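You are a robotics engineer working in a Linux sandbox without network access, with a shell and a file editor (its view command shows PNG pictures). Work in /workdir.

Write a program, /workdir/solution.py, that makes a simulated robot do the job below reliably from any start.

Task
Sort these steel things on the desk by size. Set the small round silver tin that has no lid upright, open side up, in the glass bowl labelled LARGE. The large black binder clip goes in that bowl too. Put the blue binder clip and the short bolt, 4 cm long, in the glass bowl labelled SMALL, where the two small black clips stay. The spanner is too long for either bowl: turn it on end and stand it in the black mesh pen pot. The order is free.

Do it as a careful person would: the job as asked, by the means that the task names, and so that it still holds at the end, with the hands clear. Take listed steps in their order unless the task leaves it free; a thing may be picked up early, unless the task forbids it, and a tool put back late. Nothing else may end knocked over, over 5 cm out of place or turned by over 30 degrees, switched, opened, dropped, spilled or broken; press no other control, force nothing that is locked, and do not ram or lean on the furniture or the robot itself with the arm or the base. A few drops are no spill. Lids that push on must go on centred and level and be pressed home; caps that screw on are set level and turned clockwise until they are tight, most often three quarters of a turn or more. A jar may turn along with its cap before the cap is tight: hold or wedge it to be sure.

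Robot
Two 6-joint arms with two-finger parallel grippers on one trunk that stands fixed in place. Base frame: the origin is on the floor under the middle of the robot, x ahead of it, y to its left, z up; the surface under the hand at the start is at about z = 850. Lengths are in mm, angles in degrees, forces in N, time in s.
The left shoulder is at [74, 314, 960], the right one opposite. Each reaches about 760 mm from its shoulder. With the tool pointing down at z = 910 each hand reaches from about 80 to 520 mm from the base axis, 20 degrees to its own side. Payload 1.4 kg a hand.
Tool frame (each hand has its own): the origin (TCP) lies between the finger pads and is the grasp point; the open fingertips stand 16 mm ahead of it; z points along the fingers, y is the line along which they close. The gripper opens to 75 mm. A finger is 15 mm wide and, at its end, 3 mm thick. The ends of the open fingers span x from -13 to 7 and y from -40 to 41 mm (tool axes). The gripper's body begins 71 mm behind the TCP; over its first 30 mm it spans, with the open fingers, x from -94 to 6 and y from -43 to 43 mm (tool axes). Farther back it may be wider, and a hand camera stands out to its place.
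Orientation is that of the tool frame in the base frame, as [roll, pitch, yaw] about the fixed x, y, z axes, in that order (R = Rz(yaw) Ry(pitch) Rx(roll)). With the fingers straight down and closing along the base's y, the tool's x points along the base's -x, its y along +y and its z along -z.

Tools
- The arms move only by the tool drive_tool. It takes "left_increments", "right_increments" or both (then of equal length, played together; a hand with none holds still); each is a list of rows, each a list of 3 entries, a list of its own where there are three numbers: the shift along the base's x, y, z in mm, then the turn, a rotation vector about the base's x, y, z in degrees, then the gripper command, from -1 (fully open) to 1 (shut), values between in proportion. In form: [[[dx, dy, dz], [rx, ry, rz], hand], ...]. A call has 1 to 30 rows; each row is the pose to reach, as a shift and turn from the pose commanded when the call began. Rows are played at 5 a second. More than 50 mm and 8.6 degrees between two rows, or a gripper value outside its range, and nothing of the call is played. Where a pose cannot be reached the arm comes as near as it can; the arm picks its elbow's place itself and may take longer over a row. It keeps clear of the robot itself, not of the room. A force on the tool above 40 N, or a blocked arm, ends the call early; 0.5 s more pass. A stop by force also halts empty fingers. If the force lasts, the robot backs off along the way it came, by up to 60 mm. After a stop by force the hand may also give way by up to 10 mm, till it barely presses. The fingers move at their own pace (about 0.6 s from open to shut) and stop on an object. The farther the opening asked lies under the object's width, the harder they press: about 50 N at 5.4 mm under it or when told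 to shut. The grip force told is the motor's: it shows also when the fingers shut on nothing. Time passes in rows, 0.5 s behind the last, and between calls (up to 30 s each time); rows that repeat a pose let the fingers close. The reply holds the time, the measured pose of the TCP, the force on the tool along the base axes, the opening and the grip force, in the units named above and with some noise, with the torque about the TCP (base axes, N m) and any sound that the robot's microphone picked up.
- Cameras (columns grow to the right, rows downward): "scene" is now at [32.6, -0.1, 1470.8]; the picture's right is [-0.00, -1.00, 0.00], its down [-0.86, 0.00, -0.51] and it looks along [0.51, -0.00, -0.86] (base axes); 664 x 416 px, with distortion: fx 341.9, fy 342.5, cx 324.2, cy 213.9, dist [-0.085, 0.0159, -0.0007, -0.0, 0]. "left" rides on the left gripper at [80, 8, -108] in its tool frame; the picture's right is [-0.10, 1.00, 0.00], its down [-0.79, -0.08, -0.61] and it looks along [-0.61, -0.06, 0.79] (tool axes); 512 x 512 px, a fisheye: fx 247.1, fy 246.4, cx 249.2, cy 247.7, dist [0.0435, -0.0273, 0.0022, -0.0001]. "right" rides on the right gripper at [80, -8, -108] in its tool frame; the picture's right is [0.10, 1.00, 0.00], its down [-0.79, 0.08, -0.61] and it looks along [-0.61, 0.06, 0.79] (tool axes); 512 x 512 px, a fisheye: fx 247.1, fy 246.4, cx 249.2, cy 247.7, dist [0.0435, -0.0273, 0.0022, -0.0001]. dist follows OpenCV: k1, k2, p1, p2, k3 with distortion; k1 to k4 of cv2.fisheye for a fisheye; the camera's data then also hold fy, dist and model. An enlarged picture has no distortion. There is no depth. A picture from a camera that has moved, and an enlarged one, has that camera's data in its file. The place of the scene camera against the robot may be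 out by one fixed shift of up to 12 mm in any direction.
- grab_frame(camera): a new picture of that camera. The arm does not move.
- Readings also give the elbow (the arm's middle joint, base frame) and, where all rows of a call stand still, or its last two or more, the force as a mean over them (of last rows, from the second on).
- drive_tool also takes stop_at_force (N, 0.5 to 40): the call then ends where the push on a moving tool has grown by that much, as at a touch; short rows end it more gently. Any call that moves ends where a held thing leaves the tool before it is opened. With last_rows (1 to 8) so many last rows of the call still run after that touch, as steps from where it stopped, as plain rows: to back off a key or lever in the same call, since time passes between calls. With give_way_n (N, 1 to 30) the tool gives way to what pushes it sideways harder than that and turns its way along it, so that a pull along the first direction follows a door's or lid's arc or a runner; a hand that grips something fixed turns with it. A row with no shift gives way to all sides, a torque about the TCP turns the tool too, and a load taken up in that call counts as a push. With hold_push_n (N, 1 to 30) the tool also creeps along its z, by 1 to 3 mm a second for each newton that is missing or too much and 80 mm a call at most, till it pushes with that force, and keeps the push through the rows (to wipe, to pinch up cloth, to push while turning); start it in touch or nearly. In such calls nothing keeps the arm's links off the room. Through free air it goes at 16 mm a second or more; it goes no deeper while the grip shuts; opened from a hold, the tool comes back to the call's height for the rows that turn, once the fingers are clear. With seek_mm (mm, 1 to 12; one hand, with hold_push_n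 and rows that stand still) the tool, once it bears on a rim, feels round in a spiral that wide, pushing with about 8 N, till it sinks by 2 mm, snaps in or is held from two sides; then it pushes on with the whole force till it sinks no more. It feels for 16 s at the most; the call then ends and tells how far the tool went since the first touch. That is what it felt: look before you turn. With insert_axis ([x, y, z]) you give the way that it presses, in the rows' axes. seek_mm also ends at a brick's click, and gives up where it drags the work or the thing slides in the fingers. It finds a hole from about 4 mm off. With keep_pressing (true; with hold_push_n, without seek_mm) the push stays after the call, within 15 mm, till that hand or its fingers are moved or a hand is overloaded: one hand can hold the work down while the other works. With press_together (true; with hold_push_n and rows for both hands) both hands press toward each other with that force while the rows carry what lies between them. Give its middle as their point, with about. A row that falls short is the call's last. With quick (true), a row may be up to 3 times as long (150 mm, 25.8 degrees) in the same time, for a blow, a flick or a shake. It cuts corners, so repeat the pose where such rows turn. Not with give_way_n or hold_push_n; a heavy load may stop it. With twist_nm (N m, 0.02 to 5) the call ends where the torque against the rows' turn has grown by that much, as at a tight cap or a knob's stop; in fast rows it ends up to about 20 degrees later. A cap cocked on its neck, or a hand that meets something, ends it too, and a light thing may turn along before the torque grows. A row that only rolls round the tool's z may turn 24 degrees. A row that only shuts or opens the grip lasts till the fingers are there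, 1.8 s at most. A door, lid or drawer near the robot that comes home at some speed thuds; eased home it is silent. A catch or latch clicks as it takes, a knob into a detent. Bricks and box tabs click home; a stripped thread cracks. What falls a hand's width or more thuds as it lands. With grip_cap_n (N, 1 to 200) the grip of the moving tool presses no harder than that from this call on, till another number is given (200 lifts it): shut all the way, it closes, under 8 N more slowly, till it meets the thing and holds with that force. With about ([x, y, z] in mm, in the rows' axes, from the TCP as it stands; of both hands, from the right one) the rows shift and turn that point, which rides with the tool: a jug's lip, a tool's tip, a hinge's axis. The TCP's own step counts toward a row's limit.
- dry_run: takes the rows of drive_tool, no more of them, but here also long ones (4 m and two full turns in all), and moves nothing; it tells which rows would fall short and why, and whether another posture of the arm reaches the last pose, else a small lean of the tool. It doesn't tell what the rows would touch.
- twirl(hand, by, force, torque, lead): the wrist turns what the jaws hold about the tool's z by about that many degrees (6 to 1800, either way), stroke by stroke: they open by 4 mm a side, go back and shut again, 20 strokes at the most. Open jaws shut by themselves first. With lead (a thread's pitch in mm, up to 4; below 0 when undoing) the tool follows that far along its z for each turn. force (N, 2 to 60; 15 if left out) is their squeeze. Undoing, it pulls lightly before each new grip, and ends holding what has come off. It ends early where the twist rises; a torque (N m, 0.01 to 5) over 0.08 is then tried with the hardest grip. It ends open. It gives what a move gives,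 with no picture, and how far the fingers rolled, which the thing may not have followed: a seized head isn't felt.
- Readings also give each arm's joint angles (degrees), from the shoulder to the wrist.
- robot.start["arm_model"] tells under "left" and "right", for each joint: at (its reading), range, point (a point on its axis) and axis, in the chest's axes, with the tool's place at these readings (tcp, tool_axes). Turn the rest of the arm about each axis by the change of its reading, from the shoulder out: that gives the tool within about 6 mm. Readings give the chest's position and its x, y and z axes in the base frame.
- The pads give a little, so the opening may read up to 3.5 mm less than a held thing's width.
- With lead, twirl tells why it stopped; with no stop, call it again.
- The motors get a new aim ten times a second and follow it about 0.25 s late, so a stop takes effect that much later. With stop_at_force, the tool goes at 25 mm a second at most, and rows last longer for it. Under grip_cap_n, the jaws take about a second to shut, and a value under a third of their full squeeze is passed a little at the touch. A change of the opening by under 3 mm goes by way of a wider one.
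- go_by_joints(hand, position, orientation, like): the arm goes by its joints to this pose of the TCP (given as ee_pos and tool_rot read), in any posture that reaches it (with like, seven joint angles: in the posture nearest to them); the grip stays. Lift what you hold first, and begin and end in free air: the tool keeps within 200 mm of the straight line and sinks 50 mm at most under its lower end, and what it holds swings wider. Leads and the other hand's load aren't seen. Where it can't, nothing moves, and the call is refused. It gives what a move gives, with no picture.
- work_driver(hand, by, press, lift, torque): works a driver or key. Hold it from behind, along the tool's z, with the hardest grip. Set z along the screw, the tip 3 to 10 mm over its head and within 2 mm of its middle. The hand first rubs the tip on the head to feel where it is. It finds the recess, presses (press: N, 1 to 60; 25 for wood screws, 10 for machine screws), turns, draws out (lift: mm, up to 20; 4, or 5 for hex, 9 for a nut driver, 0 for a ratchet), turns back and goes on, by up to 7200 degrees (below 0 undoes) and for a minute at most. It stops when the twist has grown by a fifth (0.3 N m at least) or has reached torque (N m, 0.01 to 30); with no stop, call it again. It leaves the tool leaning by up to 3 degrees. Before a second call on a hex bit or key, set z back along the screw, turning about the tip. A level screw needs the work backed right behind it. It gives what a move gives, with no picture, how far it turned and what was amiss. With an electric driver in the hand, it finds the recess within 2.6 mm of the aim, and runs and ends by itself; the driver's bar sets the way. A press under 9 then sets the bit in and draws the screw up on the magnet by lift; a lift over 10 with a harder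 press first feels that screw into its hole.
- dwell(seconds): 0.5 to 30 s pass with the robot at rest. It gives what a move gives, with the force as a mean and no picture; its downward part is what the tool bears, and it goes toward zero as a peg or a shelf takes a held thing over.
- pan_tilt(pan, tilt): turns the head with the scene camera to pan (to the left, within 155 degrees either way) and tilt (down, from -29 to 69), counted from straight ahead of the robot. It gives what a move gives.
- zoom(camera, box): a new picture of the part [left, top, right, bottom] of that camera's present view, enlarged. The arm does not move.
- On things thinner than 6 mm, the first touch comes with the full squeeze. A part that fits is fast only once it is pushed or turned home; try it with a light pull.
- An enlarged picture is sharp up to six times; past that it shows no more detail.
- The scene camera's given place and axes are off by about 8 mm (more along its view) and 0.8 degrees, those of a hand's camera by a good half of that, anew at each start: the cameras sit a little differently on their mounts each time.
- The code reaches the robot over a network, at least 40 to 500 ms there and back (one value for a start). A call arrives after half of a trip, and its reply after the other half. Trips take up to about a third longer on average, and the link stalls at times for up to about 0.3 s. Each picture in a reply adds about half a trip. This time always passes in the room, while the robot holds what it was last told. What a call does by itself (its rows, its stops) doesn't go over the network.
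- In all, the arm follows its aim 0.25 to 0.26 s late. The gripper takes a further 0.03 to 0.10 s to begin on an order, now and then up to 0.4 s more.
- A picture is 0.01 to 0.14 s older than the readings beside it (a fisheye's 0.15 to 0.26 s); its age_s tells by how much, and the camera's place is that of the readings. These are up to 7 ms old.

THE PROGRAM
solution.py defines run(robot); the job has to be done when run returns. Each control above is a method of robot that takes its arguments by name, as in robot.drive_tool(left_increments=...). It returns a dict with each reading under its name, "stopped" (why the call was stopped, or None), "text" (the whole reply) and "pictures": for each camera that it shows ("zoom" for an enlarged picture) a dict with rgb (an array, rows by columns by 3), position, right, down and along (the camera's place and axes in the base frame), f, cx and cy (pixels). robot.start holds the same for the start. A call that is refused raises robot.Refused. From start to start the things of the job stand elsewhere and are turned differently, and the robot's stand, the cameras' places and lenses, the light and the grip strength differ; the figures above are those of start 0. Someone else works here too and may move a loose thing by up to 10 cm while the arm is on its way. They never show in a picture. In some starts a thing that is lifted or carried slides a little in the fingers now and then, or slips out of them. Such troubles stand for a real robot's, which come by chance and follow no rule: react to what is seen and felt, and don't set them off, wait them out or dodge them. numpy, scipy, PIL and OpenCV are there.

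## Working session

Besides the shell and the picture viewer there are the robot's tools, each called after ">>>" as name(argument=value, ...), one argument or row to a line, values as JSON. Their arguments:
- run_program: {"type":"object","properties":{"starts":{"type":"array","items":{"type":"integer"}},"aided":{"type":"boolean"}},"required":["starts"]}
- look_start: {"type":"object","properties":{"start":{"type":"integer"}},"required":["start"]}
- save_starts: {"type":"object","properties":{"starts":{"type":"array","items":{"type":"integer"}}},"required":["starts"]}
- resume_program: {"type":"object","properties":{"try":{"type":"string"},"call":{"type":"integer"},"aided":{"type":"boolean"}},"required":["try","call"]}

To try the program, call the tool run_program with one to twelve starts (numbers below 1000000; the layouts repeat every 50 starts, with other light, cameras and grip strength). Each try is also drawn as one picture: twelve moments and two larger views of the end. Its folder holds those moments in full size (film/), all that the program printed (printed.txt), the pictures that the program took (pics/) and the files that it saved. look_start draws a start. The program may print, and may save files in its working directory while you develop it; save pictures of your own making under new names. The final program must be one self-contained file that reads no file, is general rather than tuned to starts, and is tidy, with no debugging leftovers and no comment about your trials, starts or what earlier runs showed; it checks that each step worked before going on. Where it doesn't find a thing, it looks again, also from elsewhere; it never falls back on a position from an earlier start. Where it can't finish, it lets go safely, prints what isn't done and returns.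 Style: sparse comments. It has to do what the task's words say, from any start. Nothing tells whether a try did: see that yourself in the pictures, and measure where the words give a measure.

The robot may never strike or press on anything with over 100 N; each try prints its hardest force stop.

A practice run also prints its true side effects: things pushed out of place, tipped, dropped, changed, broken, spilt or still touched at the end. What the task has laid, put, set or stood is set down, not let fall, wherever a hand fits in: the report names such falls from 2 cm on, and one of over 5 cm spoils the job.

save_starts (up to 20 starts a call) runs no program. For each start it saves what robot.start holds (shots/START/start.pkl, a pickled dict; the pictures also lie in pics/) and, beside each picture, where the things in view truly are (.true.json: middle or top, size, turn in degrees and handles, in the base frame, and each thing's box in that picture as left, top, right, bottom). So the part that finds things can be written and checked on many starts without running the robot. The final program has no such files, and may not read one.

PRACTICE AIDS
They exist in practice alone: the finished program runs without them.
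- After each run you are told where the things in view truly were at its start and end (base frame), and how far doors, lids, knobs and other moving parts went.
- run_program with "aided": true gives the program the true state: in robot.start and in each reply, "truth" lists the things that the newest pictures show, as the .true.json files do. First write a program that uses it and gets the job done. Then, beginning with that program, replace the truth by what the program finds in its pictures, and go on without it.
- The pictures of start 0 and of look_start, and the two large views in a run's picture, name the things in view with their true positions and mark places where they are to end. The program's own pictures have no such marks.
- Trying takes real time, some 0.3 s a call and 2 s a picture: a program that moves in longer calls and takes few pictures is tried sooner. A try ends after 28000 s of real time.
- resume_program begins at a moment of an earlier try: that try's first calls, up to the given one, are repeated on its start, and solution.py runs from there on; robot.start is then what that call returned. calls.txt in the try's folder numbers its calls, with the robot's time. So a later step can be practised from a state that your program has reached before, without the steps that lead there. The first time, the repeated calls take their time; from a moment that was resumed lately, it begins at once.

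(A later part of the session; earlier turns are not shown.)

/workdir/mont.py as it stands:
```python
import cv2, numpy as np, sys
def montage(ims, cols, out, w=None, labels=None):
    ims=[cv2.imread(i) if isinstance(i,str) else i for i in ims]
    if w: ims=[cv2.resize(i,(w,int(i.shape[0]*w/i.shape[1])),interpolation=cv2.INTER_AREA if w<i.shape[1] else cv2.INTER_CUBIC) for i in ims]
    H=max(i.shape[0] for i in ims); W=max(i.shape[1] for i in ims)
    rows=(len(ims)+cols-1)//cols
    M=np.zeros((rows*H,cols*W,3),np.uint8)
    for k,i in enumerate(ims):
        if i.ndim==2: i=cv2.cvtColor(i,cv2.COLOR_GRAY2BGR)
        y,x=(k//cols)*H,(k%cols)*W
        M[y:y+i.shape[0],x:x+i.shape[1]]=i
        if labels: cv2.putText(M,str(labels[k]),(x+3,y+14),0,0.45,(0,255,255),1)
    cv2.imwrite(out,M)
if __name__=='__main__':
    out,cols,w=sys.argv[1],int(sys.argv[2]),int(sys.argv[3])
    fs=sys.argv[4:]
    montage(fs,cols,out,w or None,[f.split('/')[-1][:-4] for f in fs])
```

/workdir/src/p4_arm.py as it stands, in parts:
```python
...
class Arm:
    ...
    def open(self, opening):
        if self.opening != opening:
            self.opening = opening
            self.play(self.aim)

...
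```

```bash
cd /workdir; cat src/p5_plan.py src/p6_job.py
```

```text
# ---------------------------------------------------------------- planning

class Load:
    """A thing as it sits in the hand, in the tool frame."""

    def __init__(self, thing, p, R):
        shape = SHAPES[thing.kind]
        self.kind, self.width = thing.kind, shape.width
        self.axes = R.T @ turn(thing.yaw * UP)
        self.origin = R.T @ (thing.at - p)
        self.points = np.float32(self.local(shape.points))
        self.solid = self.points[shape.solid][::2]
        self.hulls = [self.local(part) for part in (*shape.parts, *shape.wires)]
        self.centre = self.local(shape.height / 2 * UP)
        self.foot = self.local(np.array([np.sign(self.centre @ self.axes[:, 0]) * shape.reach, 0, 4]))

    def local(self, points):
        return points @ self.axes.T + self.origin


class Move:
    """A pose at which the fingers shut or open."""

    def __init__(self, p, R, opening, cost, **more):
        self.p, self.R, self.opening, self.cost = p, R, opening, cost
        self.__dict__.update(more)


def crowding(gap, wanted):
    """The cost of keeping less than the wanted gap."""
    return 2 * np.maximum(wanted - gap, 0) + 15 * np.maximum(0.4 * wanted - gap, 0) + 1000 * (gap < 0.5)


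def strain(spare):
    return 1.5 * np.maximum(10 - spare, 0) + 1000 * (spare < 2.5)


def hand_gaps(p, R, openings, obstacles):
    """The clearance of the hand from the obstacles, and of its body from the desk."""
    gaps = np.zeros(len(p))
    for opening in np.unique(openings):
        hand, chosen = hand_points(opening), np.broadcast_to(openings == opening, len(p))
        points = carried(hand, p[chosen], R[chosen])
        gaps[chosen] = np.minimum(clearance(points, obstacles), points[:, hand[:, 2] < -30, 2].min(1) - DESK - 4)
    return gaps


def plan_grasps(arm, thing, obstacles):
    """Ways to take a thing from the desk, the best first."""
    shape, round_thing = SHAPES[thing.kind], thing.kind == "tin"
    headings, skews = (np.arange(0, 360, 15), [0]) if round_thing else ((0, 180), (-14, -7, 0, 7, 14))
    heading, skew, pitch, roll, grip, play = combinations(
        headings, skews, (-10, 0, 8, 16, 24, 32, 40), (-15, -10, -5, 0, 5, 10, 15), shape.grips, (13, 20, 28))
    R, opening = attitude(thing.yaw + heading + skew, pitch, roll), np.minimum(shape.width + play, STROKE)
    lowest = -16 * R[:, 2, 2] + np.maximum(-7 * R[:, 2, 0], 4 * R[:, 2, 0]) + np.abs(R[:, 2, 1]) * opening / 2
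    lowest += 7 * round_thing
    ahead = np.minimum((lowest - 0.55 * shape.flank) / -R[:, 2, 2], 14)
    p = (thing.placed(np.outer(grip, [1, 0, 0])) - R[:, :, 2] * ahead[:, None]) * [1, 1, 0] + np.outer(DESK + lowest, UP)
    miss = np.abs(R[:, 2, 1]) * (opening + shape.width) / 2
    cost = 0.7 * np.abs(skew) + 0.8 * np.abs(roll) + 0.1 * np.abs(pitch - (6 if thing.kind == "spanner" else 16)) + 25 * np.maximum(miss - 0.45 * shape.flank, 0)
    cost += strain(arm.solve(p, R)[1]) + 2 * (0 < grip) * (grip < 10)
    keep = np.argsort(cost)[:min(900, (cost < 1000).sum())]
    p, R, opening, cost = p[keep], R[keep], opening[keep], cost[keep]
    others = [obstacle for obstacle in obstacles if obstacle is not thing]
    cost += crowding(hand_gaps(p, R, opening, others), 12) + crowding(hand_gaps(p, R, opening, [thing]), 10) / 2
    moves, styles = [], set()
    for k, source in zip(np.argsort(cost), keep[np.argsort(cost)]):
        style = (0 if round_thing else heading[source], pitch[source], grip[source] > 0)
        if cost[k] < 500 and style not in styles:
            styles.add(style)
            aligned = Thing(thing.kind, p[k], thing.yaw + skew[source])
            aligned.at = thing.placed(np.array([grip[source], 0, 0])) - turn(aligned.yaw * UP)[:, 0] * grip[source]
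            moves.append(Move(p[k], R[k], opening[k], cost[k], load=Load(aligned, p[k], R[k])))
    return moves


def reachable(arm, R, anchor, point):
    """Those attitudes in which the arm can bring a point of the tool near a place."""
    return R[arm.solve(point - R @ anchor, R)[1] > 0]


def cheapest(arm, p, R, opening, cost, obstacles, wanted):
    """Adds the costs of the hand's clearance and of the arm's posture, and picks the best pose."""
    best = None
    for batch in np.array_split(np.argsort(cost), len(cost) // 250 + 1)[:8]:
        if not len(batch) or cost[batch[0]] >= (500 if best is None else best.cost):
            break
        gaps = hand_gaps(p[batch], R[batch], opening, obstacles)
        total = cost[batch] + crowding(gaps, wanted) + strain(arm.solve(p[batch], R[batch])[1])
        k = total.argmin()
        if total[k] < (500 if best is None else best.cost):
            best = Move(p[batch[k]], R[batch[k]], opening, total[k], gap=gaps[k])
    return best


def room_opposite(arm, bowl, spots, obstacles):
    """For each spot in a bowl, what it would cost to lay a clip on the far side of the floor from it."""
    costs = []
    for away in unit(bowl.at - spots):
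        heading = np.degrees(np.arctan2(away[1], away[0]))
        R = attitude(*combinations(heading + np.array([-25, 0, 25, 155, 180, 205]), (0, 12, 22, 32, 42), (-10, 0, 10)))
        p = bowl.at + 18 * away + 28 * UP - 14 * R[:, :, 2]
        move = cheapest(arm, p, R, 38, np.zeros(len(p)), obstacles, 8)
        costs.append(25 if move is None else min(move.cost / 2, 25))
    return np.array(costs)


def plan_set_down(arm, load, bowl, contents, obstacles):
    """Where to let go of a small thing: low over the bowl's floor and clear of what lies there."""
    opening = round(load.width + 6)
    obstacles = [Thing("wall", bowl.at), *(obstacle for obstacle in obstacles if obstacle is not bowl)]
    if load.kind == "tin":
        R = turn(np.outer(np.arange(0, 360, 10), UP)) @ load.axes.T
        spots = circle(bowl.at, 10.5, 12)
        cost = room_opposite(arm, bowl, spots, obstacles)
    else:
        R = attitude(*combinations(np.arange(0, 360, 20), (0, 12, 22, 32, 42), (-20, -10, 0, 10, 20)))
        spots = np.vstack([bowl.at, circle(bowl.at, 9, 6), circle(bowl.at, 16, 12), circle(bowl.at, 22, 16), circle(bowl.at, 26, 16)])
        cost = 0.15 * np.linalg.norm(spots - bowl.at, axis=1)
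    R = reachable(arm, R, load.centre, bowl.at + 15 * UP)
    if not len(R):
        return None
    R, spots, cost = np.repeat(R, len(spots), 0), np.tile(spots, (len(R), 1)), np.tile(cost, len(R))
    tips = block((-4, 7), np.outer((-1, 1), (load.width / 2, opening / 2 + 3)).ravel(), [16])
    p, solid = spots - R @ load.centre, load.solid
    points = carried(np.vstack([solid, tips, load.points[::3]]), p, R)
    radius = np.linalg.norm(points[..., :2] - np.float32(bowl.at[:2]), axis=2)
    lift = (DESK + np.interp(radius, *PROFILES["bowl"]) - points[..., 2]).max(1) + 1.5
    points[..., 2] += lift[:, None]
    beside = clearance(points[:, :len(solid) + len(tips)] * np.float32([1, 1, 0]) + np.float32(DESK + 8) * np.float32(UP), contents)
    for _ in range(5):
        step = np.clip(1.5 * (1 - clearance(points, contents)), 0, 6)
        lift, points[..., 2] = lift + step, points[..., 2] + step[:, None]
    p, near = p + lift[:, None] * UP, clearance(points, contents)
    floor = DESK + np.interp(np.linalg.norm(spots - bowl.at, axis=1) + 6, *PROFILES["bowl"])
    fall = (p + R @ load.centre)[:, 2] - floor - 1.5 - SHAPES[load.kind].height / 2
    cost = cost + fall + 2 * np.maximum(fall - 16, 0) + 20 * np.abs(R[:, 2, 1]) + crowding(49 - radius.max(1), 6)
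    wanted = 3 if load.kind == "large clip" else 8
    cost += 4 * np.maximum(wanted - beside, 0) + 0.8 * np.maximum(wanted - near, 0) + 1000 * (near < 0)
    move = cheapest(arm, p, R, opening, cost, obstacles, 10)
    if move is not None:  #D
        k = np.abs(p - move.p).sum(1).argmin(); move.info = (fall[k], beside[k], near[k], *(spots[k] - bowl.at)[:2])  #D
    return move


def plan_stand(arm, load, pot, obstacles):
    """Where to let go of the spanner: its foot on the pot's floor, its shaft leaning close to the rim."""
    down = unit(load.foot - load.centre)
    upright = Rotation.align_vectors([-UP], [down])[0].as_matrix()
    heading, toward, lean = combinations(np.arange(0, 360, 10), np.arange(0, 360, 30), (5, 11))
    side = turn(np.outer(toward, UP))
    R = turn(side[:, :, 1] * lean[:, None]) @ turn(np.outer(heading, UP)) @ upright
    p = pot.at + 4 * UP + side[:, :, 0] * np.where(lean > 8, 4, 12)[:, None] - R @ load.foot
    shaft = carried(load.points, p, R)
    radius = np.linalg.norm(shaft[..., :2] - pot.at[:2], axis=2) * (shaft[..., 2] < DESK + pot.height + 2)
    cost = crowding(35 - radius.max(1), 8)
    cost += 4 * (1 - (side[:, :, 0] * R[:, :, 2]).sum(1)) + strain(arm.solve(p, R)[1])
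    return cheapest(arm, p, R, 45, cost, obstacles, 18)


def plan_release(arm, load, vessel, contents, obstacles):
    if vessel.kind == "pot":
        return plan_stand(arm, load, vessel, obstacles)
    return plan_set_down(arm, load, vessel, contents, obstacles)


def plan_transfer(arms, thing, vessel, contents, obstacles):
    """The arm, grasp and release that together cost the least."""
    options = sorted(((grasp, arm) for arm in arms for grasp in plan_grasps(arm, thing, obstacles)), key=lambda o: o[0].cost)
    others, best, least = [obstacle for obstacle in obstacles if obstacle is not thing], None, np.inf
    for count, (grasp, arm) in enumerate(options[:40]):
        if grasp.cost + count + 4 > least:
            break
        release = plan_release(arm, grasp.load, vessel, contents, others)
        if release is not None and grasp.cost + release.cost < least:
            best, least = (arm, grasp, release), grasp.cost + release.cost
    if best is None:
        raise Setback(f"no way to move the {thing.kind} was found")
    return best


# ---------------------------------------------------------------- the job

GOALS = {"tin": "LARGE", "large clip": "LARGE", "blue clip": "SMALL", "bolt": "SMALL", "spanner": "pot"}
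SQUEEZE = {"tin": 25, "large clip": 30, "blue clip": 25, "bolt": 35, "spanner": 200}
ATTEMPTS = 5


class Job:
    def __init__(self, robot):
        self.robot, self.desk = robot, Desk(robot)
        self.arms = {side: Arm(robot, side, self.desk) for side in ("left", "right")}
        self.places, self.contents, self.done = {}, {}, set()
        self.attempts = dict.fromkeys(GOALS, 0)

    def use(self, arm):
        """Gives one arm the desk to itself."""
        for other in self.arms.values():
            if other is not arm:
                other.park()
        return arm

    def survey(self):
        self.use(None)
        self.desk.survey()
        self.done -= set(self.desk.things)
        truth_check(self)  #D

    def prepare(self):
        """Calibrates the arms and tells the bowls apart: SMALL is the one that holds the black clips."""
        black = {}
        for side, arm in self.arms.items():
            if arm.tips is None:
                self.use(arm).calibrate()
            black[side] = self.inspect(side)["dark"]
        small, large = sorted(black, key=black.get, reverse=True)
        self.places = {"SMALL": small, "LARGE": large, "pot": "pot"}

    def track(self, view, place):
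        """Updates a vessel's place from a hand picture."""
        known = self.desk.vessels[place]
        found = fit_rim(view, known)
        note("  rim", place, (found.at - known.at)[:2].round(1), round(found.score, 2), round(found.seen, 2))  #D
        if found.seen > 0.3 and found.score < 0.35:
            raise Setback(f"the {known.kind} has been moved")
        if found.seen > 0.3:
            known.at = found.at

    def inspect(self, place):
        """Looks into a bowl from above, notes what lies in it and tells the area of each colour."""
        arm, bowl = self.use(self.arms[place]), self.desk.vessels[place]
        arm.open(STROKE)
        q = arm.viewpoint(bowl.at, 170, np.arange(-140, 141, 20))
        if q is None:
            raise Setback("no view into a bowl was found")
        arm.travel(q)
        view = arm.look()
        self.track(view, place)
        plan, masks = self.desk.contents(view, bowl)
        bodies = cv2.morphologyEx(np.uint8(masks["dark"] | masks["blue"]), cv2.MORPH_OPEN, np.ones((7, 7))) > 0
        areas = {colour: (masks[colour] & bodies).sum() * plan.grid.step ** 2 for colour in ("dark", "blue")}
        self.contents[place] = [Heap(plan.grid, bodies | (masks["steel"] & grow(bodies, 10 / plan.grid.step)), 18)]
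        lowered = view.moved(np.pad(-6.5 * UP, (0, 3)))
        floor = Plan(plan.grid, *lowered.flatten(plan.grid), lowered.eye)
        for kind in ("tin", "bolt"):
            if kind in self.done and self.places[GOALS[kind]] == place:
                thing = match(floor, kind, bowl.at, 28, headings(kind))
                thing.at = thing.at + 6.5 * UP
                self.contents[place].append(thing)
                areas[kind] = thing.score
                note("  in bowl", kind, (thing.at - bowl.at).round(1), round(thing.score, 2))  #D
        note("  inspect", place, areas)  #D
        keep("inspect", view, plan, masks, self.contents[place])  #D
        return areas

    def check_surroundings(self, view, point, target=None):
        """Makes sure that what stands near a point is still where the map has it."""
        for place, vessel in self.desk.vessels.items():
            if np.linalg.norm(vessel.at - point) < 220:
                fit = fit_rim(view, vessel)
                if fit.seen > 0.5 and fit.score < 0.2:
                    raise Setback(f"a {vessel.kind} has been moved")
        for thing in self.desk.things.values():
            if thing is not target and np.linalg.norm(thing.at - point) < 150 + thing.reach:
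                fit = self.desk.measure(view, thing, 5, 5)
                note("  near", thing.kind, round(fit.score, 2), round(fit.seen, 2))  #D
                if fit.seen > 0.8 and fit.score < 0.12:
                    raise Setback(f"the {thing.kind} has been moved")

    def hover(self, arm, move, height):
        """Brings the hand over a pose, as low as is safe, and looks."""
        q = arm.solve(move.p, move.R)[0][0]
        for extra in (0, 15, 30, 50, 75):
            above = arm.column(q, move.p[2] + height + extra)[-1]
            if clearance(carried(arm.body(), *arm.poses(above)), self.desk.obstacles())[0] > 13:
                break
        self.use(arm).travel(above)
        return arm.look()

    def pick(self, kind):
        desk, place = self.desk, self.places[GOALS[kind]]
        arms = [self.arms[place]] if place in self.arms else self.arms.values()
        for _ in range(3):
            thing = desk.things[kind]
            arm, grasp, release = plan_transfer(arms, thing, desk.vessels[place], self.contents.get(place), desk.obstacles())
            note("pick", kind, arm.side, describe(grasp), "->", describe(release))  #D
            self.use(arm).open(grasp.opening)
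            view = self.hover(arm, grasp, 42)
            seen = desk.measure(view, thing, 16, 14)
            note("  seen", (seen.at - thing.at)[:2].round(1), round(seen.yaw - thing.yaw, 1), round(seen.score, 2), round(seen.seen, 2))  #D
            keep("hover", view, seen)  #D
            if seen.score < 0.8 * LEAST_FIT[kind]:
                raise Setback(f"the {kind} is not where it was")
            self.check_surroundings(view, thing.at, thing)
            desk.things[kind] = seen
            if np.linalg.norm(seen.at - thing.at) < 6 and abs(seen.yaw - thing.yaw) < 8:
                break
        else:
            raise Setback(f"the {kind} could not be pinned down")
        twist = turn((seen.yaw - thing.yaw) * UP)
        p, R = seen.at + twist @ (grasp.p - thing.at), twist @ grasp.R
        arm.settle(p, R)
        feel = 0 if kind == "tin" else 5
        short = arm.lower(p - feel * UP, R, 6 + feel) - feel
        at, _ = arm.pose()
        note("  down", round(short, 1), (at - p).round(1))  #D
        if short > 4.5:
            raise Setback(f"the fingers met something over the {kind}")
        arm.shut(SQUEEZE[kind])
        note("  width", arm.width)  #D
        if not -4.5 < arm.width - grasp.load.width < 5.5:
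            arm.open(grasp.opening)
            raise Setback(f"the grip on the {kind} failed")
        arm.load = grasp.load
        del desk.things[kind]
        arm.rise(30, 0.3)
        self.check_grip(arm)
        return arm

    def check_grip(self, arm):
        if not arm.holding():
            raise Setback(f"the {arm.load.kind} has slipped")

    def deliver(self, arm):
        desk, load, place = self.desk, arm.load, self.places[GOALS[arm.load.kind]]
        vessel = desk.vessels[place]
        release = plan_release(arm, load, vessel, self.contents.get(place), desk.obstacles())
        if release is None:
            raise Setback(f"no way to set the {load.kind} down was found")
        before = vessel.at
        bottom = carried(arm.body(), release.p, release.R)[:, 2].min()
        view = self.hover(arm, release, DESK + vessel.height + 24 - bottom)
        self.check_grip(arm)
        self.track(view, place)
        keep("over", view)  #D
        p = release.p + vessel.at - before
        arm.settle(p, release.R)
        feel = 6 if place == "pot" else 0
        short = arm.lower(p - feel * UP, release.R, 6 + feel) - feel
        note("  set", describe(release), round(short, 1), (arm.pose()[0] - p).round(1), turn_between(arm.pose()[1], release.R).round(1), arm.width)  #D
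        self.check_grip(arm)
        if short > 14:
            raise Setback(f"the {load.kind} met something on its way down")
        arm.open(arm.width + 3.5)
        arm.open(release.opening)
        arm.load = None
        self.done.add(load.kind)
        if place == "pot":
            arm.back_off(60)
            arm.rise(40)
        else:
            arm.climb(DESK + vessel.height + 40)
            self.inspect(place)

    def recover(self):
        """Gets the hands out of wherever they are; what is still held stays held."""
        for arm in self.arms.values():
            if not arm.parked:
                arm.read(self.robot.dwell(seconds=0.5))
                if arm.load is not None and not arm.holding():
                    arm.load = None
                arm.climb(arm.pose()[0][2] + 60)
                if arm.load is None:
                    arm.open(STROKE)

    def next_step(self):
        """Does the next transfer; false when nothing more can be done."""
        arm = next((arm for arm in self.arms.values() if arm.load is not None), None)
        if arm is None:
            kinds = [kind for kind in GOALS if kind in self.desk.things and self.attempts[kind] < ATTEMPTS]
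            if not kinds:
                return False
            self.attempts[kinds[0]] += 1
            arm = self.pick(kinds[0])
        self.deliver(arm)
        return True

    def run(self):
        for _ in range(12):
            try:
                self.recover()
                self.survey()
                if not self.places:
                    self.prepare()
                if not self.next_step():
                    break
                while self.next_step():
                    pass
            except (Setback, self.robot.Refused) as trouble:
                print(f"Trying again: {trouble}.")
        for kind in GOALS.keys() - self.done:
            print(f"Not done: the {kind}.")


def run(robot):
    robot = Recorder(robot)  #D
    Job(robot).run()
    robot.finish()  #D
```

```bash
cd /workdir; cat dev/devhead.py dev/lib.py build.py; ls runs runs/007_start1 | head -50; grep -v -e refit -e '   lower' runs/007_start1/dev.txt | cut -c1-170 | head -150
```

```text
# ---- development only
import pickle, time, traceback, os
_LOG = open('dev.txt', 'w'); _KEPT = []; _REC = []; _T0 = time.process_time()
np.set_printoptions(linewidth=200, suppress=True, precision=1)
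def note(*a, level=1):
    print(('#%d ' % len(_REC)) + ' ' * 6 * (level - 1), *a, file=_LOG, flush=True)
def describe(m):
    a = Rotation.from_matrix(m.R @ DOWNWARD).as_euler('ZXY', degrees=True)
    return 'c%.0f ypr(%.0f %.0f %.0f) o%.0f' % (m.cost, a[0], -a[2], a[1], m.opening) + (' gap%.0f' % m.gap if hasattr(m, 'gap') else '') + (' ' + str(np.array(m.info)) if hasattr(m, 'info') else '')
def keep(tag, view, *more):
    v = copy.copy(view); v.rgb = cv2.imencode('.png', view.rgb)[1]; v.bright = None; v.blind = np.packbits(v.blind > 0)
    _KEPT.append((tag, len(_REC), vars(v), [vars(m) if isinstance(m, Thing) else None for m in more]))
def truth_check(job):
    note('survey', {k: v.at[:2].round().tolist() for k, v in job.desk.vessels.items()}, {k: (v.at[:2].round().tolist(), round(float(v.yaw)), round(v.score, 2)) for k, v in job.desk.things.items()})
class Recorder:
    def __init__(s, robot):
        s.r = robot; s.start = robot.start; s.Refused = robot.Refused
        import builtins
        def pr(*a, **k):
            builtins.print(*a, **k)
            if 'file' not in k: builtins.print('#%d !!' % len(_REC), *a, file=_LOG, flush=True)
        globals()['print'] = pr
    def __getattr__(s, name):
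        def call(**k):
            try: r = getattr(s.r, name)(**k)
            except s.Refused as e:
                _REC.append((name, k, str(e))); raise
            c = {a: b for a, b in r.items() if a != 'pictures'}
            c['pictures'] = {a: {**p, 'rgb': cv2.imencode('.png', p['rgb'])[1]} for a, p in r.get('pictures', {}).items()}
            _REC.append((name, k, c)); return r
        return call
    def finish(s):
        note('cpu', round(time.process_time() - _T0), 'clock', [r[2].get('clock') for r in _REC if isinstance(r[2], dict) and 'clock' in r[2]][-1])
        pickle.dump((s.start, _REC, _KEPT), open('rec.pkl', 'wb'))
_run = run
def run(robot):
    try: _run(robot)
    except Exception:
        note(traceback.format_exc()); pickle.dump((robot.start, _REC, _KEPT), open('rec.pkl', 'wb')); raise
import sys,glob,pickle,time
sys.path.insert(0,'/workdir')
from mont import montage
for _f in sorted(glob.glob('/workdir/src/p*.py')):
    exec(compile(open(_f).read(),_f,'exec'))
np.set_printoptions(linewidth=200,suppress=True,precision=1)
NAMES={'tin':'silver disc tin','large clip':'large binder clip','blue clip':'blue binder clip','bolt':'small bolt','spanner':'spanner','pot':'pen pot','bowl':'glass bowl'}
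def show(plan,things=(),scale=1,img=None):
    im=np.clip(plan.rgb[...,::-1],0,255).astype(np.uint8).copy() if img is None else img
    im[~plan.valid]=im[~plan.valid]//2
    im=cv2.resize(im,None,fx=scale,fy=scale,interpolation=cv2.INTER_CUBIC)
    for t in things:
        hs=[circle(t.at+RIMS[t.kind][1]*UP,RIMS[t.kind][0],48)] if t.kind in RIMS else t.hulls()
        for h in hs:
            c=(plan.grid.cells(cast(h,plan.eye))+.5)*scale-.5
            cv2.polylines(im,[cv2.convexHull(np.round(c*16).astype(np.int32))],True,(0,255,0),1,cv2.LINE_AA,4)
    return np.ascontiguousarray(im.transpose(1,0,2)[::-1,::-1])
def note(*a,level=1):
    if level<=LEVEL: print(*a)
LEVEL=1
import glob,sys,re
s=''.join(open(f).read() for f in sorted(glob.glob('/workdir/src/p*.py')))
if 'final' in sys.argv: s=''.join(l for l in s.splitlines(True) if not l.rstrip().endswith('#D'))
else: s+=open('/workdir/dev/devhead.py').read()
compile(s,'solution.py','exec'); open('/workdir/solution.py','w').write(s); print(len(s.splitlines()),'lines')
runs:
002_start1
003_start0
004_start0
004_start1
004_start3
005_start0
006_start0
007_start1

runs/007_start1:
calls.txt
dev.txt
film
film.png
pics
printed.txt
rec.pkl
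solution.py
#23  search tin [([491.0, 294.0], 0.61)]
#23  search large clip [([441.0, 92.0], 0.83)]
#23  search blue clip [([632.0, -517.0], 0.47), ([450.0, -280.0], 0.59)]
#23  search spanner [([372.0, 28.0], 0.61)]
#23  search bolt [([494.0, -119.0], 0.46)]
#23  survey {'left': [537.0, 135.0], 'right': [533.0, -261.0], 'pot': [557.0, -1.0]} {'tin': ([491.0, 294.0], 0, 0.65), 'large clip': ([440.0, 92.0], 146, 0.83), 'blue cl
#26    look left 0.86 [-4.  18.1 11.5] [0.3 2.  0.3]
#29    look left 0.82 [-2.   1.1  0.4] [-0.4 -0.7 -0.2]
#33    look left 0.85 [-5.8  0.7 -7. ] [ 0.1 -0.2  0. ]
#38    look left 0.82 [-0.4 -2.4  2.8] [-0.1 -0.1 -0.2]
#43    look left 0.89 [ 2.1 -3.6  1.8] [ 0.1 -0.   0.1]
#43    tips [[2.6, 3.1], [3.8, 2.5]]
#49    look left 0.81 [-1.7 -0.5  0.1] [ 0.1 -0.   0.1]
#49    rim left [-1.3 -1.6] 1.0 0.77
#49    inspect left {'dark': np.float64(0.0), 'blue': np.float64(0.0)}
#55    look right 0.85 [-8.2 12.7  6.4] [ 1.2 -1.6 -1.4]
#58    look right 0.87 [-2.6  2.6 -1.3] [0.3 0.2 0.5]
#63    look right 0.76 [-0.2 -0.2  1.9] [-0.2 -0.6 -0.2]
#68    look right 0.86 [0.8 1.9 0.7] [0.3 0.1 0.2]
#73    look right 0.87 [ 3.5 -2.9  1.4] [0.1 0.3 0.2]
#73    tips [[0.6, 4.8], [-0.1, 3.9]]
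#78    look right 0.78 [-1.3 -4.1  0.3] [0.4 0.  0. ]
#78    rim right [-0.4  0.4] 1.0 0.7
#78    inspect right {'dark': np.float64(403.5), 'blue': np.float64(0.0)}
#78  pick tin left c1 ypr(-90 24 0) o68 -> c5 ypr(-90 24 0) o46 gap9 [  1.8  25.   25.    0.  -10.5]
#85    look left 0.68 [-3.5 -0.9 -1.7] [-0.7 -0.3  0.3]
#85    seen [1.5 1.5] 0.0 0.5 1.0
#94    down 0.0 [ 0.4 -0.1  0. ]
#95    width 39.1
#100    look left 0.8 [-7.3  5.3 -1.9] [-0.3 -1.4  0.2]
#100    rim left [-0.6 -1.6] 0.74 0.76
#101 !! Trying again: the left arm stopped: stopped in row 5 (left hand): the force on the tool passed its limit at 40 N (the readings are from after the stop); the comma
#114  search tin []
#114  search large clip [([441.0, 92.0], 0.82)]
#114  search blue clip [([631.0, -517.0], 0.47), ([450.0, -280.0], 0.59)]
#114  search spanner [([371.0, 27.0], 0.61)]
#114  search bolt [([494.0, -119.0], 0.47)]
#114  survey {'left': [537.0, 135.0], 'right': [533.0, -261.0], 'pot': [557.0, -1.0]} {'large clip': ([440.0, 92.0], 146, 0.83), 'blue clip': ([450.0, -280.0], -164, 0.66
#117    look left 0.65 [2.8 2.3 0.3] [-0.4  0.5  0.2]
#117    rim left [-0.4 -0.5] 0.88 0.8
#131    set c6 ypr(-60 24 0) o46 gap9 [ 1.8 25.  25.   5.2 -9.1] 0.8 [-0.2 -0.2  0.8] [-0.4 -0.   0. ] 39.1
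#143    look left 0.77 [-0.8 -1.6  0.2] [ 0.3 -0.1 -0. ]
#143    rim left [-0.8 -1.4] 1.0 0.74
#143    in bowl tin [  5.  -11.    6.5] 0.75
#143    inspect left {'dark': np.float64(0.0), 'blue': np.float64(0.0), 'tin': 0.7531695576883161}
#143  pick large clip left c4 ypr(-34 32 0) o60 -> c33 ypr(60 32 0) o38 gap7 [14.7  1.5  1.   9.9 24. ]
#149    look left 0.7 [-3.6  3.  -3.7] [-0.7 -0.4 -0.5]
#149    seen [ 1.  -1.5] 1.3 0.82 1.0
#149 !! Trying again: a bowl has been moved.
#162  search tin []
#162  search large clip [([441.0, 92.0], 0.82)]
#162  search blue clip [([632.0, -517.0], 0.47), ([450.0, -280.0], 0.59)]
#162  search spanner [([372.0, 28.0], 0.61)]
#162  search bolt [([494.0, -119.0], 0.46)]
#162  survey {'left': [537.0, 135.0], 'right': [533.0, -261.0], 'pot': [557.0, -1.0]} {'large clip': ([440.0, 92.0], 146, 0.83), 'blue clip': ([450.0, -280.0], -164, 0.66
#162  pick large clip left c4 ypr(-34 32 0) o60 -> c27 ypr(60 32 0) o38 gap7 [14.7  3.5  1.   9.9 24. ]
#167    look left 0.76 [-1.3  2.3 -4.2] [-0.3 -1.  -0.2]
#167    seen [0. 1.] -0.2 0.8 1.0
#167 !! Trying again: a bowl has been moved.
#180  search tin []
#180  search large clip [([441.0, 92.0], 0.83)]
#180  search blue clip [([632.0, -517.0], 0.47), ([450.0, -280.0], 0.59)]
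#180  search spanner [([372.0, 28.0], 0.61)]
#180  search bolt [([494.0, -119.0], 0.46)]
#180  survey {'left': [537.0, 135.0], 'right': [533.0, -261.0], 'pot': [557.0, -1.0]} {'large clip': ([440.0, 92.0], 146, 0.83), 'blue clip': ([450.0, -280.0], -164, 0.65
#180  pick large clip left c4 ypr(-34 32 0) o60 -> c27 ypr(60 32 0) o38 gap7 [14.7  3.5  1.   9.9 24. ]
#185    look left 0.77 [ 1.   0.3 -0.7] [ 0.4 -0.   0.1]
#185    seen [0.  1.5] 0.6 0.79 1.0
#185 !! Trying again: a bowl has been moved.
#198  search tin []
#198  search large clip [([441.0, 92.0], 0.82)]
#198  search blue clip [([632.0, -517.0], 0.47), ([450.0, -280.0], 0.59)]
#198  search spanner [([372.0, 28.0], 0.61)]
#198  search bolt [([494.0, -119.0], 0.46)]
#198  survey {'left': [537.0, 135.0], 'right': [533.0, -261.0], 'pot': [557.0, -1.0]} {'large clip': ([440.0, 92.0], 146, 0.83), 'blue clip': ([450.0, -280.0], -164, 0.65
#198  pick large clip left c4 ypr(-34 32 0) o60 -> c27 ypr(60 32 0) o38 gap7 [14.7  3.5  1.   9.9 24. ]
#203    look left 0.76 [ 0.3 -0.3 -1.3] [ 0.4 -0.2  0.2]
#203    seen [0.  1.5] 0.6 0.79 1.0
#203 !! Trying again: a bowl has been moved.
#216  search tin []
#216  search large clip [([441.0, 92.0], 0.83)]
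#216  search blue clip [([632.0, -517.0], 0.47), ([450.0, -280.0], 0.6)]
#216  search spanner [([372.0, 28.0], 0.61)]
#216  search bolt [([494.0, -119.0], 0.46)]
#216  survey {'left': [537.0, 135.0], 'right': [533.0, -261.0], 'pot': [557.0, -1.0]} {'large clip': ([440.0, 92.0], 146, 0.83), 'blue clip': ([450.0, -280.0], -164, 0.66
#216  pick large clip left c4 ypr(-34 32 0) o60 -> c27 ypr(60 32 0) o38 gap7 [14.7  3.5  1.   9.9 24. ]
#221    look left 0.76 [-0.7  1.1 -1.9] [-0.1 -0.5 -0.2]
#221    seen [0.  1.5] 0.7 0.8 1.0
#221 !! Trying again: a bowl has been moved.
#234  search tin []
#234  search large clip [([441.0, 92.0], 0.83)]
#234  search blue clip [([631.0, -517.0], 0.47), ([450.0, -280.0], 0.59)]
#234  search spanner [([372.0, 28.0], 0.61)]
#234  search bolt [([494.0, -119.0], 0.46)]
#234  survey {'left': [537.0, 135.0], 'right': [533.0, -261.0], 'pot': [557.0, -1.0]} {'large clip': ([440.0, 92.0], 146, 0.83), 'blue clip': ([450.0, -280.0], -164, 0.66
#234  pick blue clip right c4 ypr(16 40 0) o47 -> c37 ypr(-80 42 0) o25 gap10 [  9.5   3.6   1.6   0.  -26. ]
#239    look right 0.89 [ 0.4 -0.4  0.1] [ 0.2 -0.  -0. ]
#239    seen [0.5 0.5] -2.5 0.65 1.0
#239    near bolt 0.43 1.0
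#250    down -0.2 [ 0.1 -0.2 -0.2]
#251    width 18.6
#256    look right 0.7 [ 1.9 -1.7  2.3] [ 0.8  0.1 -0.6]
#256    rim right [-0.2  0.2] 0.8 0.93
#262    set c37 ypr(-80 42 0) o25 gap10 [  9.5   3.6   1.6   0.  -26. ] 10.8 [ 0.6 -0.4 10.8] [ 0.  -0.1 -0.1] 18.6
#275    look right 0.77 [ 0.5 -1.   0.5] [ 0.1 -0.   0.1]
#275    rim right [-0.2  0.3] 1.0 0.69
#275    inspect right {'dark': np.float64(343.0), 'blue': np.float64(196.5)}
#275  pick bolt right c3 ypr(113 24 0) o35 -> c34 ypr(80 32 10) o13 gap4 [  2.6   5.5   5.5 -24.    9.9]
#281    look right 0.86 [-1.6 -0.5  0.3] [ 0.2 -0.2 -0.5]
#281    seen [ 3.5 -4. ] -1.5 0.48 1.0
#281 !! Trying again: a pot has been moved.
#295  search tin []
#295  search large clip [([441.0, 92.0], 0.83)]
#295  search blue clip [([632.0, -517.0], 0.47)]
#295  search spanner [([372.0, 28.0], 0.61)]
#295  search bolt [([494.0, -119.0], 0.47)]
#295  survey {'left': [537.0, 135.0], 'right': [533.0, -261.0], 'pot': [557.0, -1.0]} {'large clip': ([440.0, 92.0], 146, 0.83), 'blue clip': ([632.0, -518.0], -50, 0.49)
#295  pick blue clip right c7 ypr(-50 40 0) o32 -> c45 ypr(-0 12 0) o25 gap7 [ 20.7   7.7   2.  -26.    0. ]
#300    look right 0.61 [7.  4.7 1.8] [-2.7  4.1 -0.9]
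#300    seen [-1.5 -1. ] -1.0 0.45 1.0
#307    down 13.2 [ 2.  -0.1 13.2]
#307 !! Trying again: the fingers met something over the blue clip.
#321  search tin []
#321  search large clip [([441.0, 92.0], 0.83)]
#321  search blue clip [([632.0, -517.0], 0.47)]
#321  search spanner [([372.0, 28.0], 0.61)]
#321  search bolt [([494.0, -119.0], 0.47)]
#321  survey {'left': [537.0, 135.0], 'right': [533.0, -261.0], 'pot': [557.0, -1.0]} {'large clip': ([440.0, 92.0], 146, 0.83), 'blue clip': ([632.0, -518.0], -57, 0.49)
#321  pick blue clip right c10 ypr(-57 40 5) o32 -> c45 ypr(-0 12 0) o25 gap8 [ 20.5   7.2   2.  -26.    0. ]
#326    look right 0.58 [5.6 5.8 0.2] [-2.6  4.3  0.7]
#326    seen [2. 4.] 3.4 0.48 1.0
#333    down 10.1 [ 0.4  0.1 10.1]
#333 !! Trying again: the fingers met something over the blue clip.
#347  search tin []
#347  search large clip [([441.0, 92.0], 0.83)]
#347  search blue clip [([631.0, -517.0], 0.47)]
#347  search spanner [([372.0, 28.0], 0.61)]
#347  search bolt [([494.0, -119.0], 0.47)]
#347  survey {'left': [537.0, 135.0], 'right': [533.0, -261.0], 'pot': [557.0, -1.0]} {'large clip': ([440.0, 92.0], 146, 0.83), 'blue clip': ([632.0, -518.0], -50, 0.49)
#347  pick blue clip right c7 ypr(-50 40 0) o32 -> c45 ypr(-0 12 0) o25 gap7 [ 20.7   7.7   2.  -26.    0. ]
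#352    look right 0.6 [12.7  6.3 -0.4] [-3.8  7.3 -1.2]
#352    seen [-3.  1.] -1.0 0.42 1.0
#356    down 12.8 [ 0.7  0.1 12.8]
#356 !! Trying again: the fingers met something over the blue clip.
#370  search tin []
#370  search large clip [([441.0, 92.0], 0.83)]
#370  search blue clip [([631.0, -517.0], 0.47)]
#370  search spanner [([371.0, 27.0], 0.61)]
#370  search bolt [([494.0, -119.0], 0.47)]
#370  survey {'left': [537.0, 135.0], 'right': [533.0, -261.0], 'pot': [557.0, -1.0]} {'large clip': ([440.0, 92.0], 146, 0.83), 'blue clip': ([632.0, -518.0], -50, 0.49)
```

```bash
cd /workdir; grep -v -e refit -e '   lower' -e search -e survey runs/007_start1/dev.txt | cut -c1-170 | tail -28; cat > dev/rec.py <<'E'
import sys,pickle,glob,numpy as np,cv2
np.set_printoptions(linewidth=220,suppress=True,precision=1)
def load(run):
    d=glob.glob('/workdir/runs/%s*'%run)[0]
    return pickle.load(open(d+'/rec.pkl','rb'))
if __name__=='__main__':
    st,rec,kept=load(sys.argv[1])
    for k in range(int(sys.argv[2]),int(sys.argv[3])+1):
        name,kw,r=rec[k-1]
        print('#',k,name,{a:b for a,b in kw.items() if 'incr' not in a})
        for a,b in kw.items():
            if 'incr' in a:
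                side=a.split('_')[0]
                for row in (b if len(sys.argv)>4 else b[-1:]): print('     ',len(b),np.array(row[0]),np.array(row[1]),round(row[2],2))
                if isinstance(r,dict): print('   ->',r[side+'_ee_pos'],r[side+'_tool_rot'],'F',r[side+'_contact_force'],'w',r[side+'_width'],'q',r[side+'_joint angles'],r['stopped'])
E
python3 dev/rec.py 007 96 103 all
```

```text
#375    seen [-3.5  1.5] -1.2 0.4 1.0
#381    down 10.4 [ 0.6  0.2 10.4]
#381 !! Trying again: the fingers met something over the blue clip.
#395  pick bolt right c1 ypr(113 8 0) o35 -> c37 ypr(60 -0 0) o13 gap4 [  9.    5.8   6.3 -26.    0. ]
#400    look right 0.84 [-0.8  1.1  2.8] [-0.9 -0.6  0.4]
#400    seen [ 3.  -3.5] 0.1 0.46 1.0
#400    near spanner 0.0 -0.0
#409    down 1.5 [-0.4 -0.2  1.5]
#410    width 5.5
#415    look right 0.87 [ 2.3  1.3 -0.7] [0.1 0.4 0.1]
#415    rim right [-0.5 -0.1] 1.0 0.74
#422    set c37 ypr(60 -0 0) o13 gap4 [  9.    5.8   6.3 -26.    0. ] 0.2 [0.1 0.1 0.2] [-0.  -0.1 -0. ] 5.5
#434    look right 0.78 [-0.5 -1.9  0.2] [ 0.1 -0.2 -0. ]
#434    rim right [-0.2  0.3] 1.0 0.69
#434    in bowl bolt [-8.5  2.5  6.5] 0.22
#434    inspect right {'dark': np.float64(342.0), 'blue': np.float64(198.75), 'bolt': 0.2200426755424212}
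#434  pick spanner left c0 ypr(-110 8 0) o41 -> c0 ypr(-30 87 0) o45 gap20
#441    look left 0.69 [ 0.6  2.2 -1.7] [ 0.2  0.2 -0.1]
#441    seen [-2.5  2. ] 0.0 0.68 0.88
#441    near large clip 0.72 0.78
#453    down 0.5 [-0.3 -0.   0.5]
#454    width 13.9
#460    look left 0.0 [0. 0. 0.] [0. 0. 0.]
#460    rim pot [0. 0.] 0.0 0.0
#477    set c0 ypr(-30 87 0) o45 gap20 -1.7 [ 0.  -0.4 -1.7] [-0.4 -0.5  0. ] 13.9
#481 !! Not done: the blue clip.
#481 !! Not done: the large clip.
#481  cpu 157 clock 835.5
# 96 drive_tool {}
      6 [ 0.9 -0.3  3.2] [ 0.2 -0.3  0. ] 1.0
      6 [ 1.  -0.3  8.8] [ 0.2 -0.3  0. ] 1.0
      6 [ 1.  -0.3 16.9] [ 0.2 -0.3  0. ] 1.0
      6 [ 1.2 -0.3 24.7] [ 0.2 -0.3  0. ] 1.0
      6 [ 1.2 -0.3 30.1] [ 0.2 -0.3  0. ] 1.0
      6 [ 1.2 -0.3 33.2] [ 0.2 -0.3  0. ] 1.0
   -> [506.2, 293.3, 898.5] [177.4, 23.0, 88.6] F [-4.0, -1.0, -1.6] w 39.1 q [-2.3, 39.2, 0.0, 69.6, 70.0, 66.9, -93.0] None
# 97 drive_tool {}
      7 [-1. -0. -6.] [-0.1  0.7 -0. ] 1.0
      7 [-0.9 -0.   3. ] [-0.1  0.8 -0. ] 1.0
      7 [-0.8  0.  16.1] [-0.1  0.8 -0. ] 1.0
      7 [-0.6  0.  28.2] [-0.1  0.7 -0. ] 1.0
      7 [-0.5  0.  39.3] [-0.1  0.7 -0. ] 1.0
      7 [-0.5  0.  46.5] [-0.1  0.7 -0. ] 1.0
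      7 [-0.5  0.  50.5] [-0.1  0.7 -0. ] 1.0
   -> [506.6, 293.1, 958.7] [176.8, 22.9, 88.3] F [-7.4, -0.6, -2.9] w 39.1 q [-2.3, 39.1, 0.0, 56.0, 83.0, 66.9, -93.0] None
# 98 drive_tool {}
      10 [ 4.7 -7.8  0.6] [ 0.  -0.2  0. ] 1.0
      10 [ 12.3 -21.7   1.5] [ 0.  -0.6  0.1] 1.0
      10 [ 21.7 -42.4   2.6] [-0.  -1.1  0.2] 1.0
      10 [ 29.5 -63.7   3.4] [-0.2 -1.7  0.3] 1.0
      10 [ 35.7 -85.6   4. ] [-0.5 -2.2  0.4] 1.0
      10 [  40.1 -107.9    4.3] [-0.9 -2.7  0.4] 1.0
      10 [  42.9 -130.4    4.3] [-1.3 -3.1  0.5] 1.0
      10 [  44.1 -153.2    4.2] [-1.8 -3.6  0.6] 1.0
      10 [  43.9 -169.1    3.9] [-2.3 -3.8  0.6] 1.0
      10 [  43.5 -178.1    3.8] [-2.5 -4.   0.7] 1.0
   -> [587.4, 104.2, 971.9] [162.4, 27.6, 82.4] F [-6.9, 1.4, -4.4] w 39.1 q [17.8, 59.4, 0.0, 19.6, 77.0, 67.7, -70.6] None
# 99 dwell {'seconds': 0.5}
# 100 grab_frame {'camera': 'left'}
# 101 drive_tool {}
      6 [-2.8  0.5  0. ] [0.2 0.6 0. ] 1.0
      6 [-5.7  0.6  0.5] [0.4 1.2 0. ] 1.0
      6 [-3.7 -1.2  2.4] [0.2 0.6 0.1] 1.0
      6 [-1.7 -3.   4.2] [-0.  -0.1  0.1] 1.0
      6 [-0.4 -4.3  5.5] [-0.2 -0.5  0.1] 1.0
      6 [ 0.3 -5.   6.2] [-0.3 -0.8  0.1] 1.0
   -> [579.1, 104.8, 936.6] [168.5, 26.5, 85.6] F [-10.2, 3.7, -3.7] w 39.1 q [18.1, 63.3, 0.0, 18.8, 79.2, 67.9, -69.9] stopped in row 5 (left hand): the force on the tool passed its limit at 40 N (the readings are from after the stop); the commanded pose is now the measured one
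# 102 dwell {'seconds': 0.5}
# 103 drive_tool {}
      1 [ 0.1 -0.   6.1] [-0.2 -0.5  0.1] 1.0
   -> [586.5, 102.3, 956.8] [164.4, 27.3, 83.8] F [-1.7, 1.5, -1.8] w 39.1 q [18.1, 61.5, 0.0, 18.5, 77.5, 67.9, -69.8] None
```

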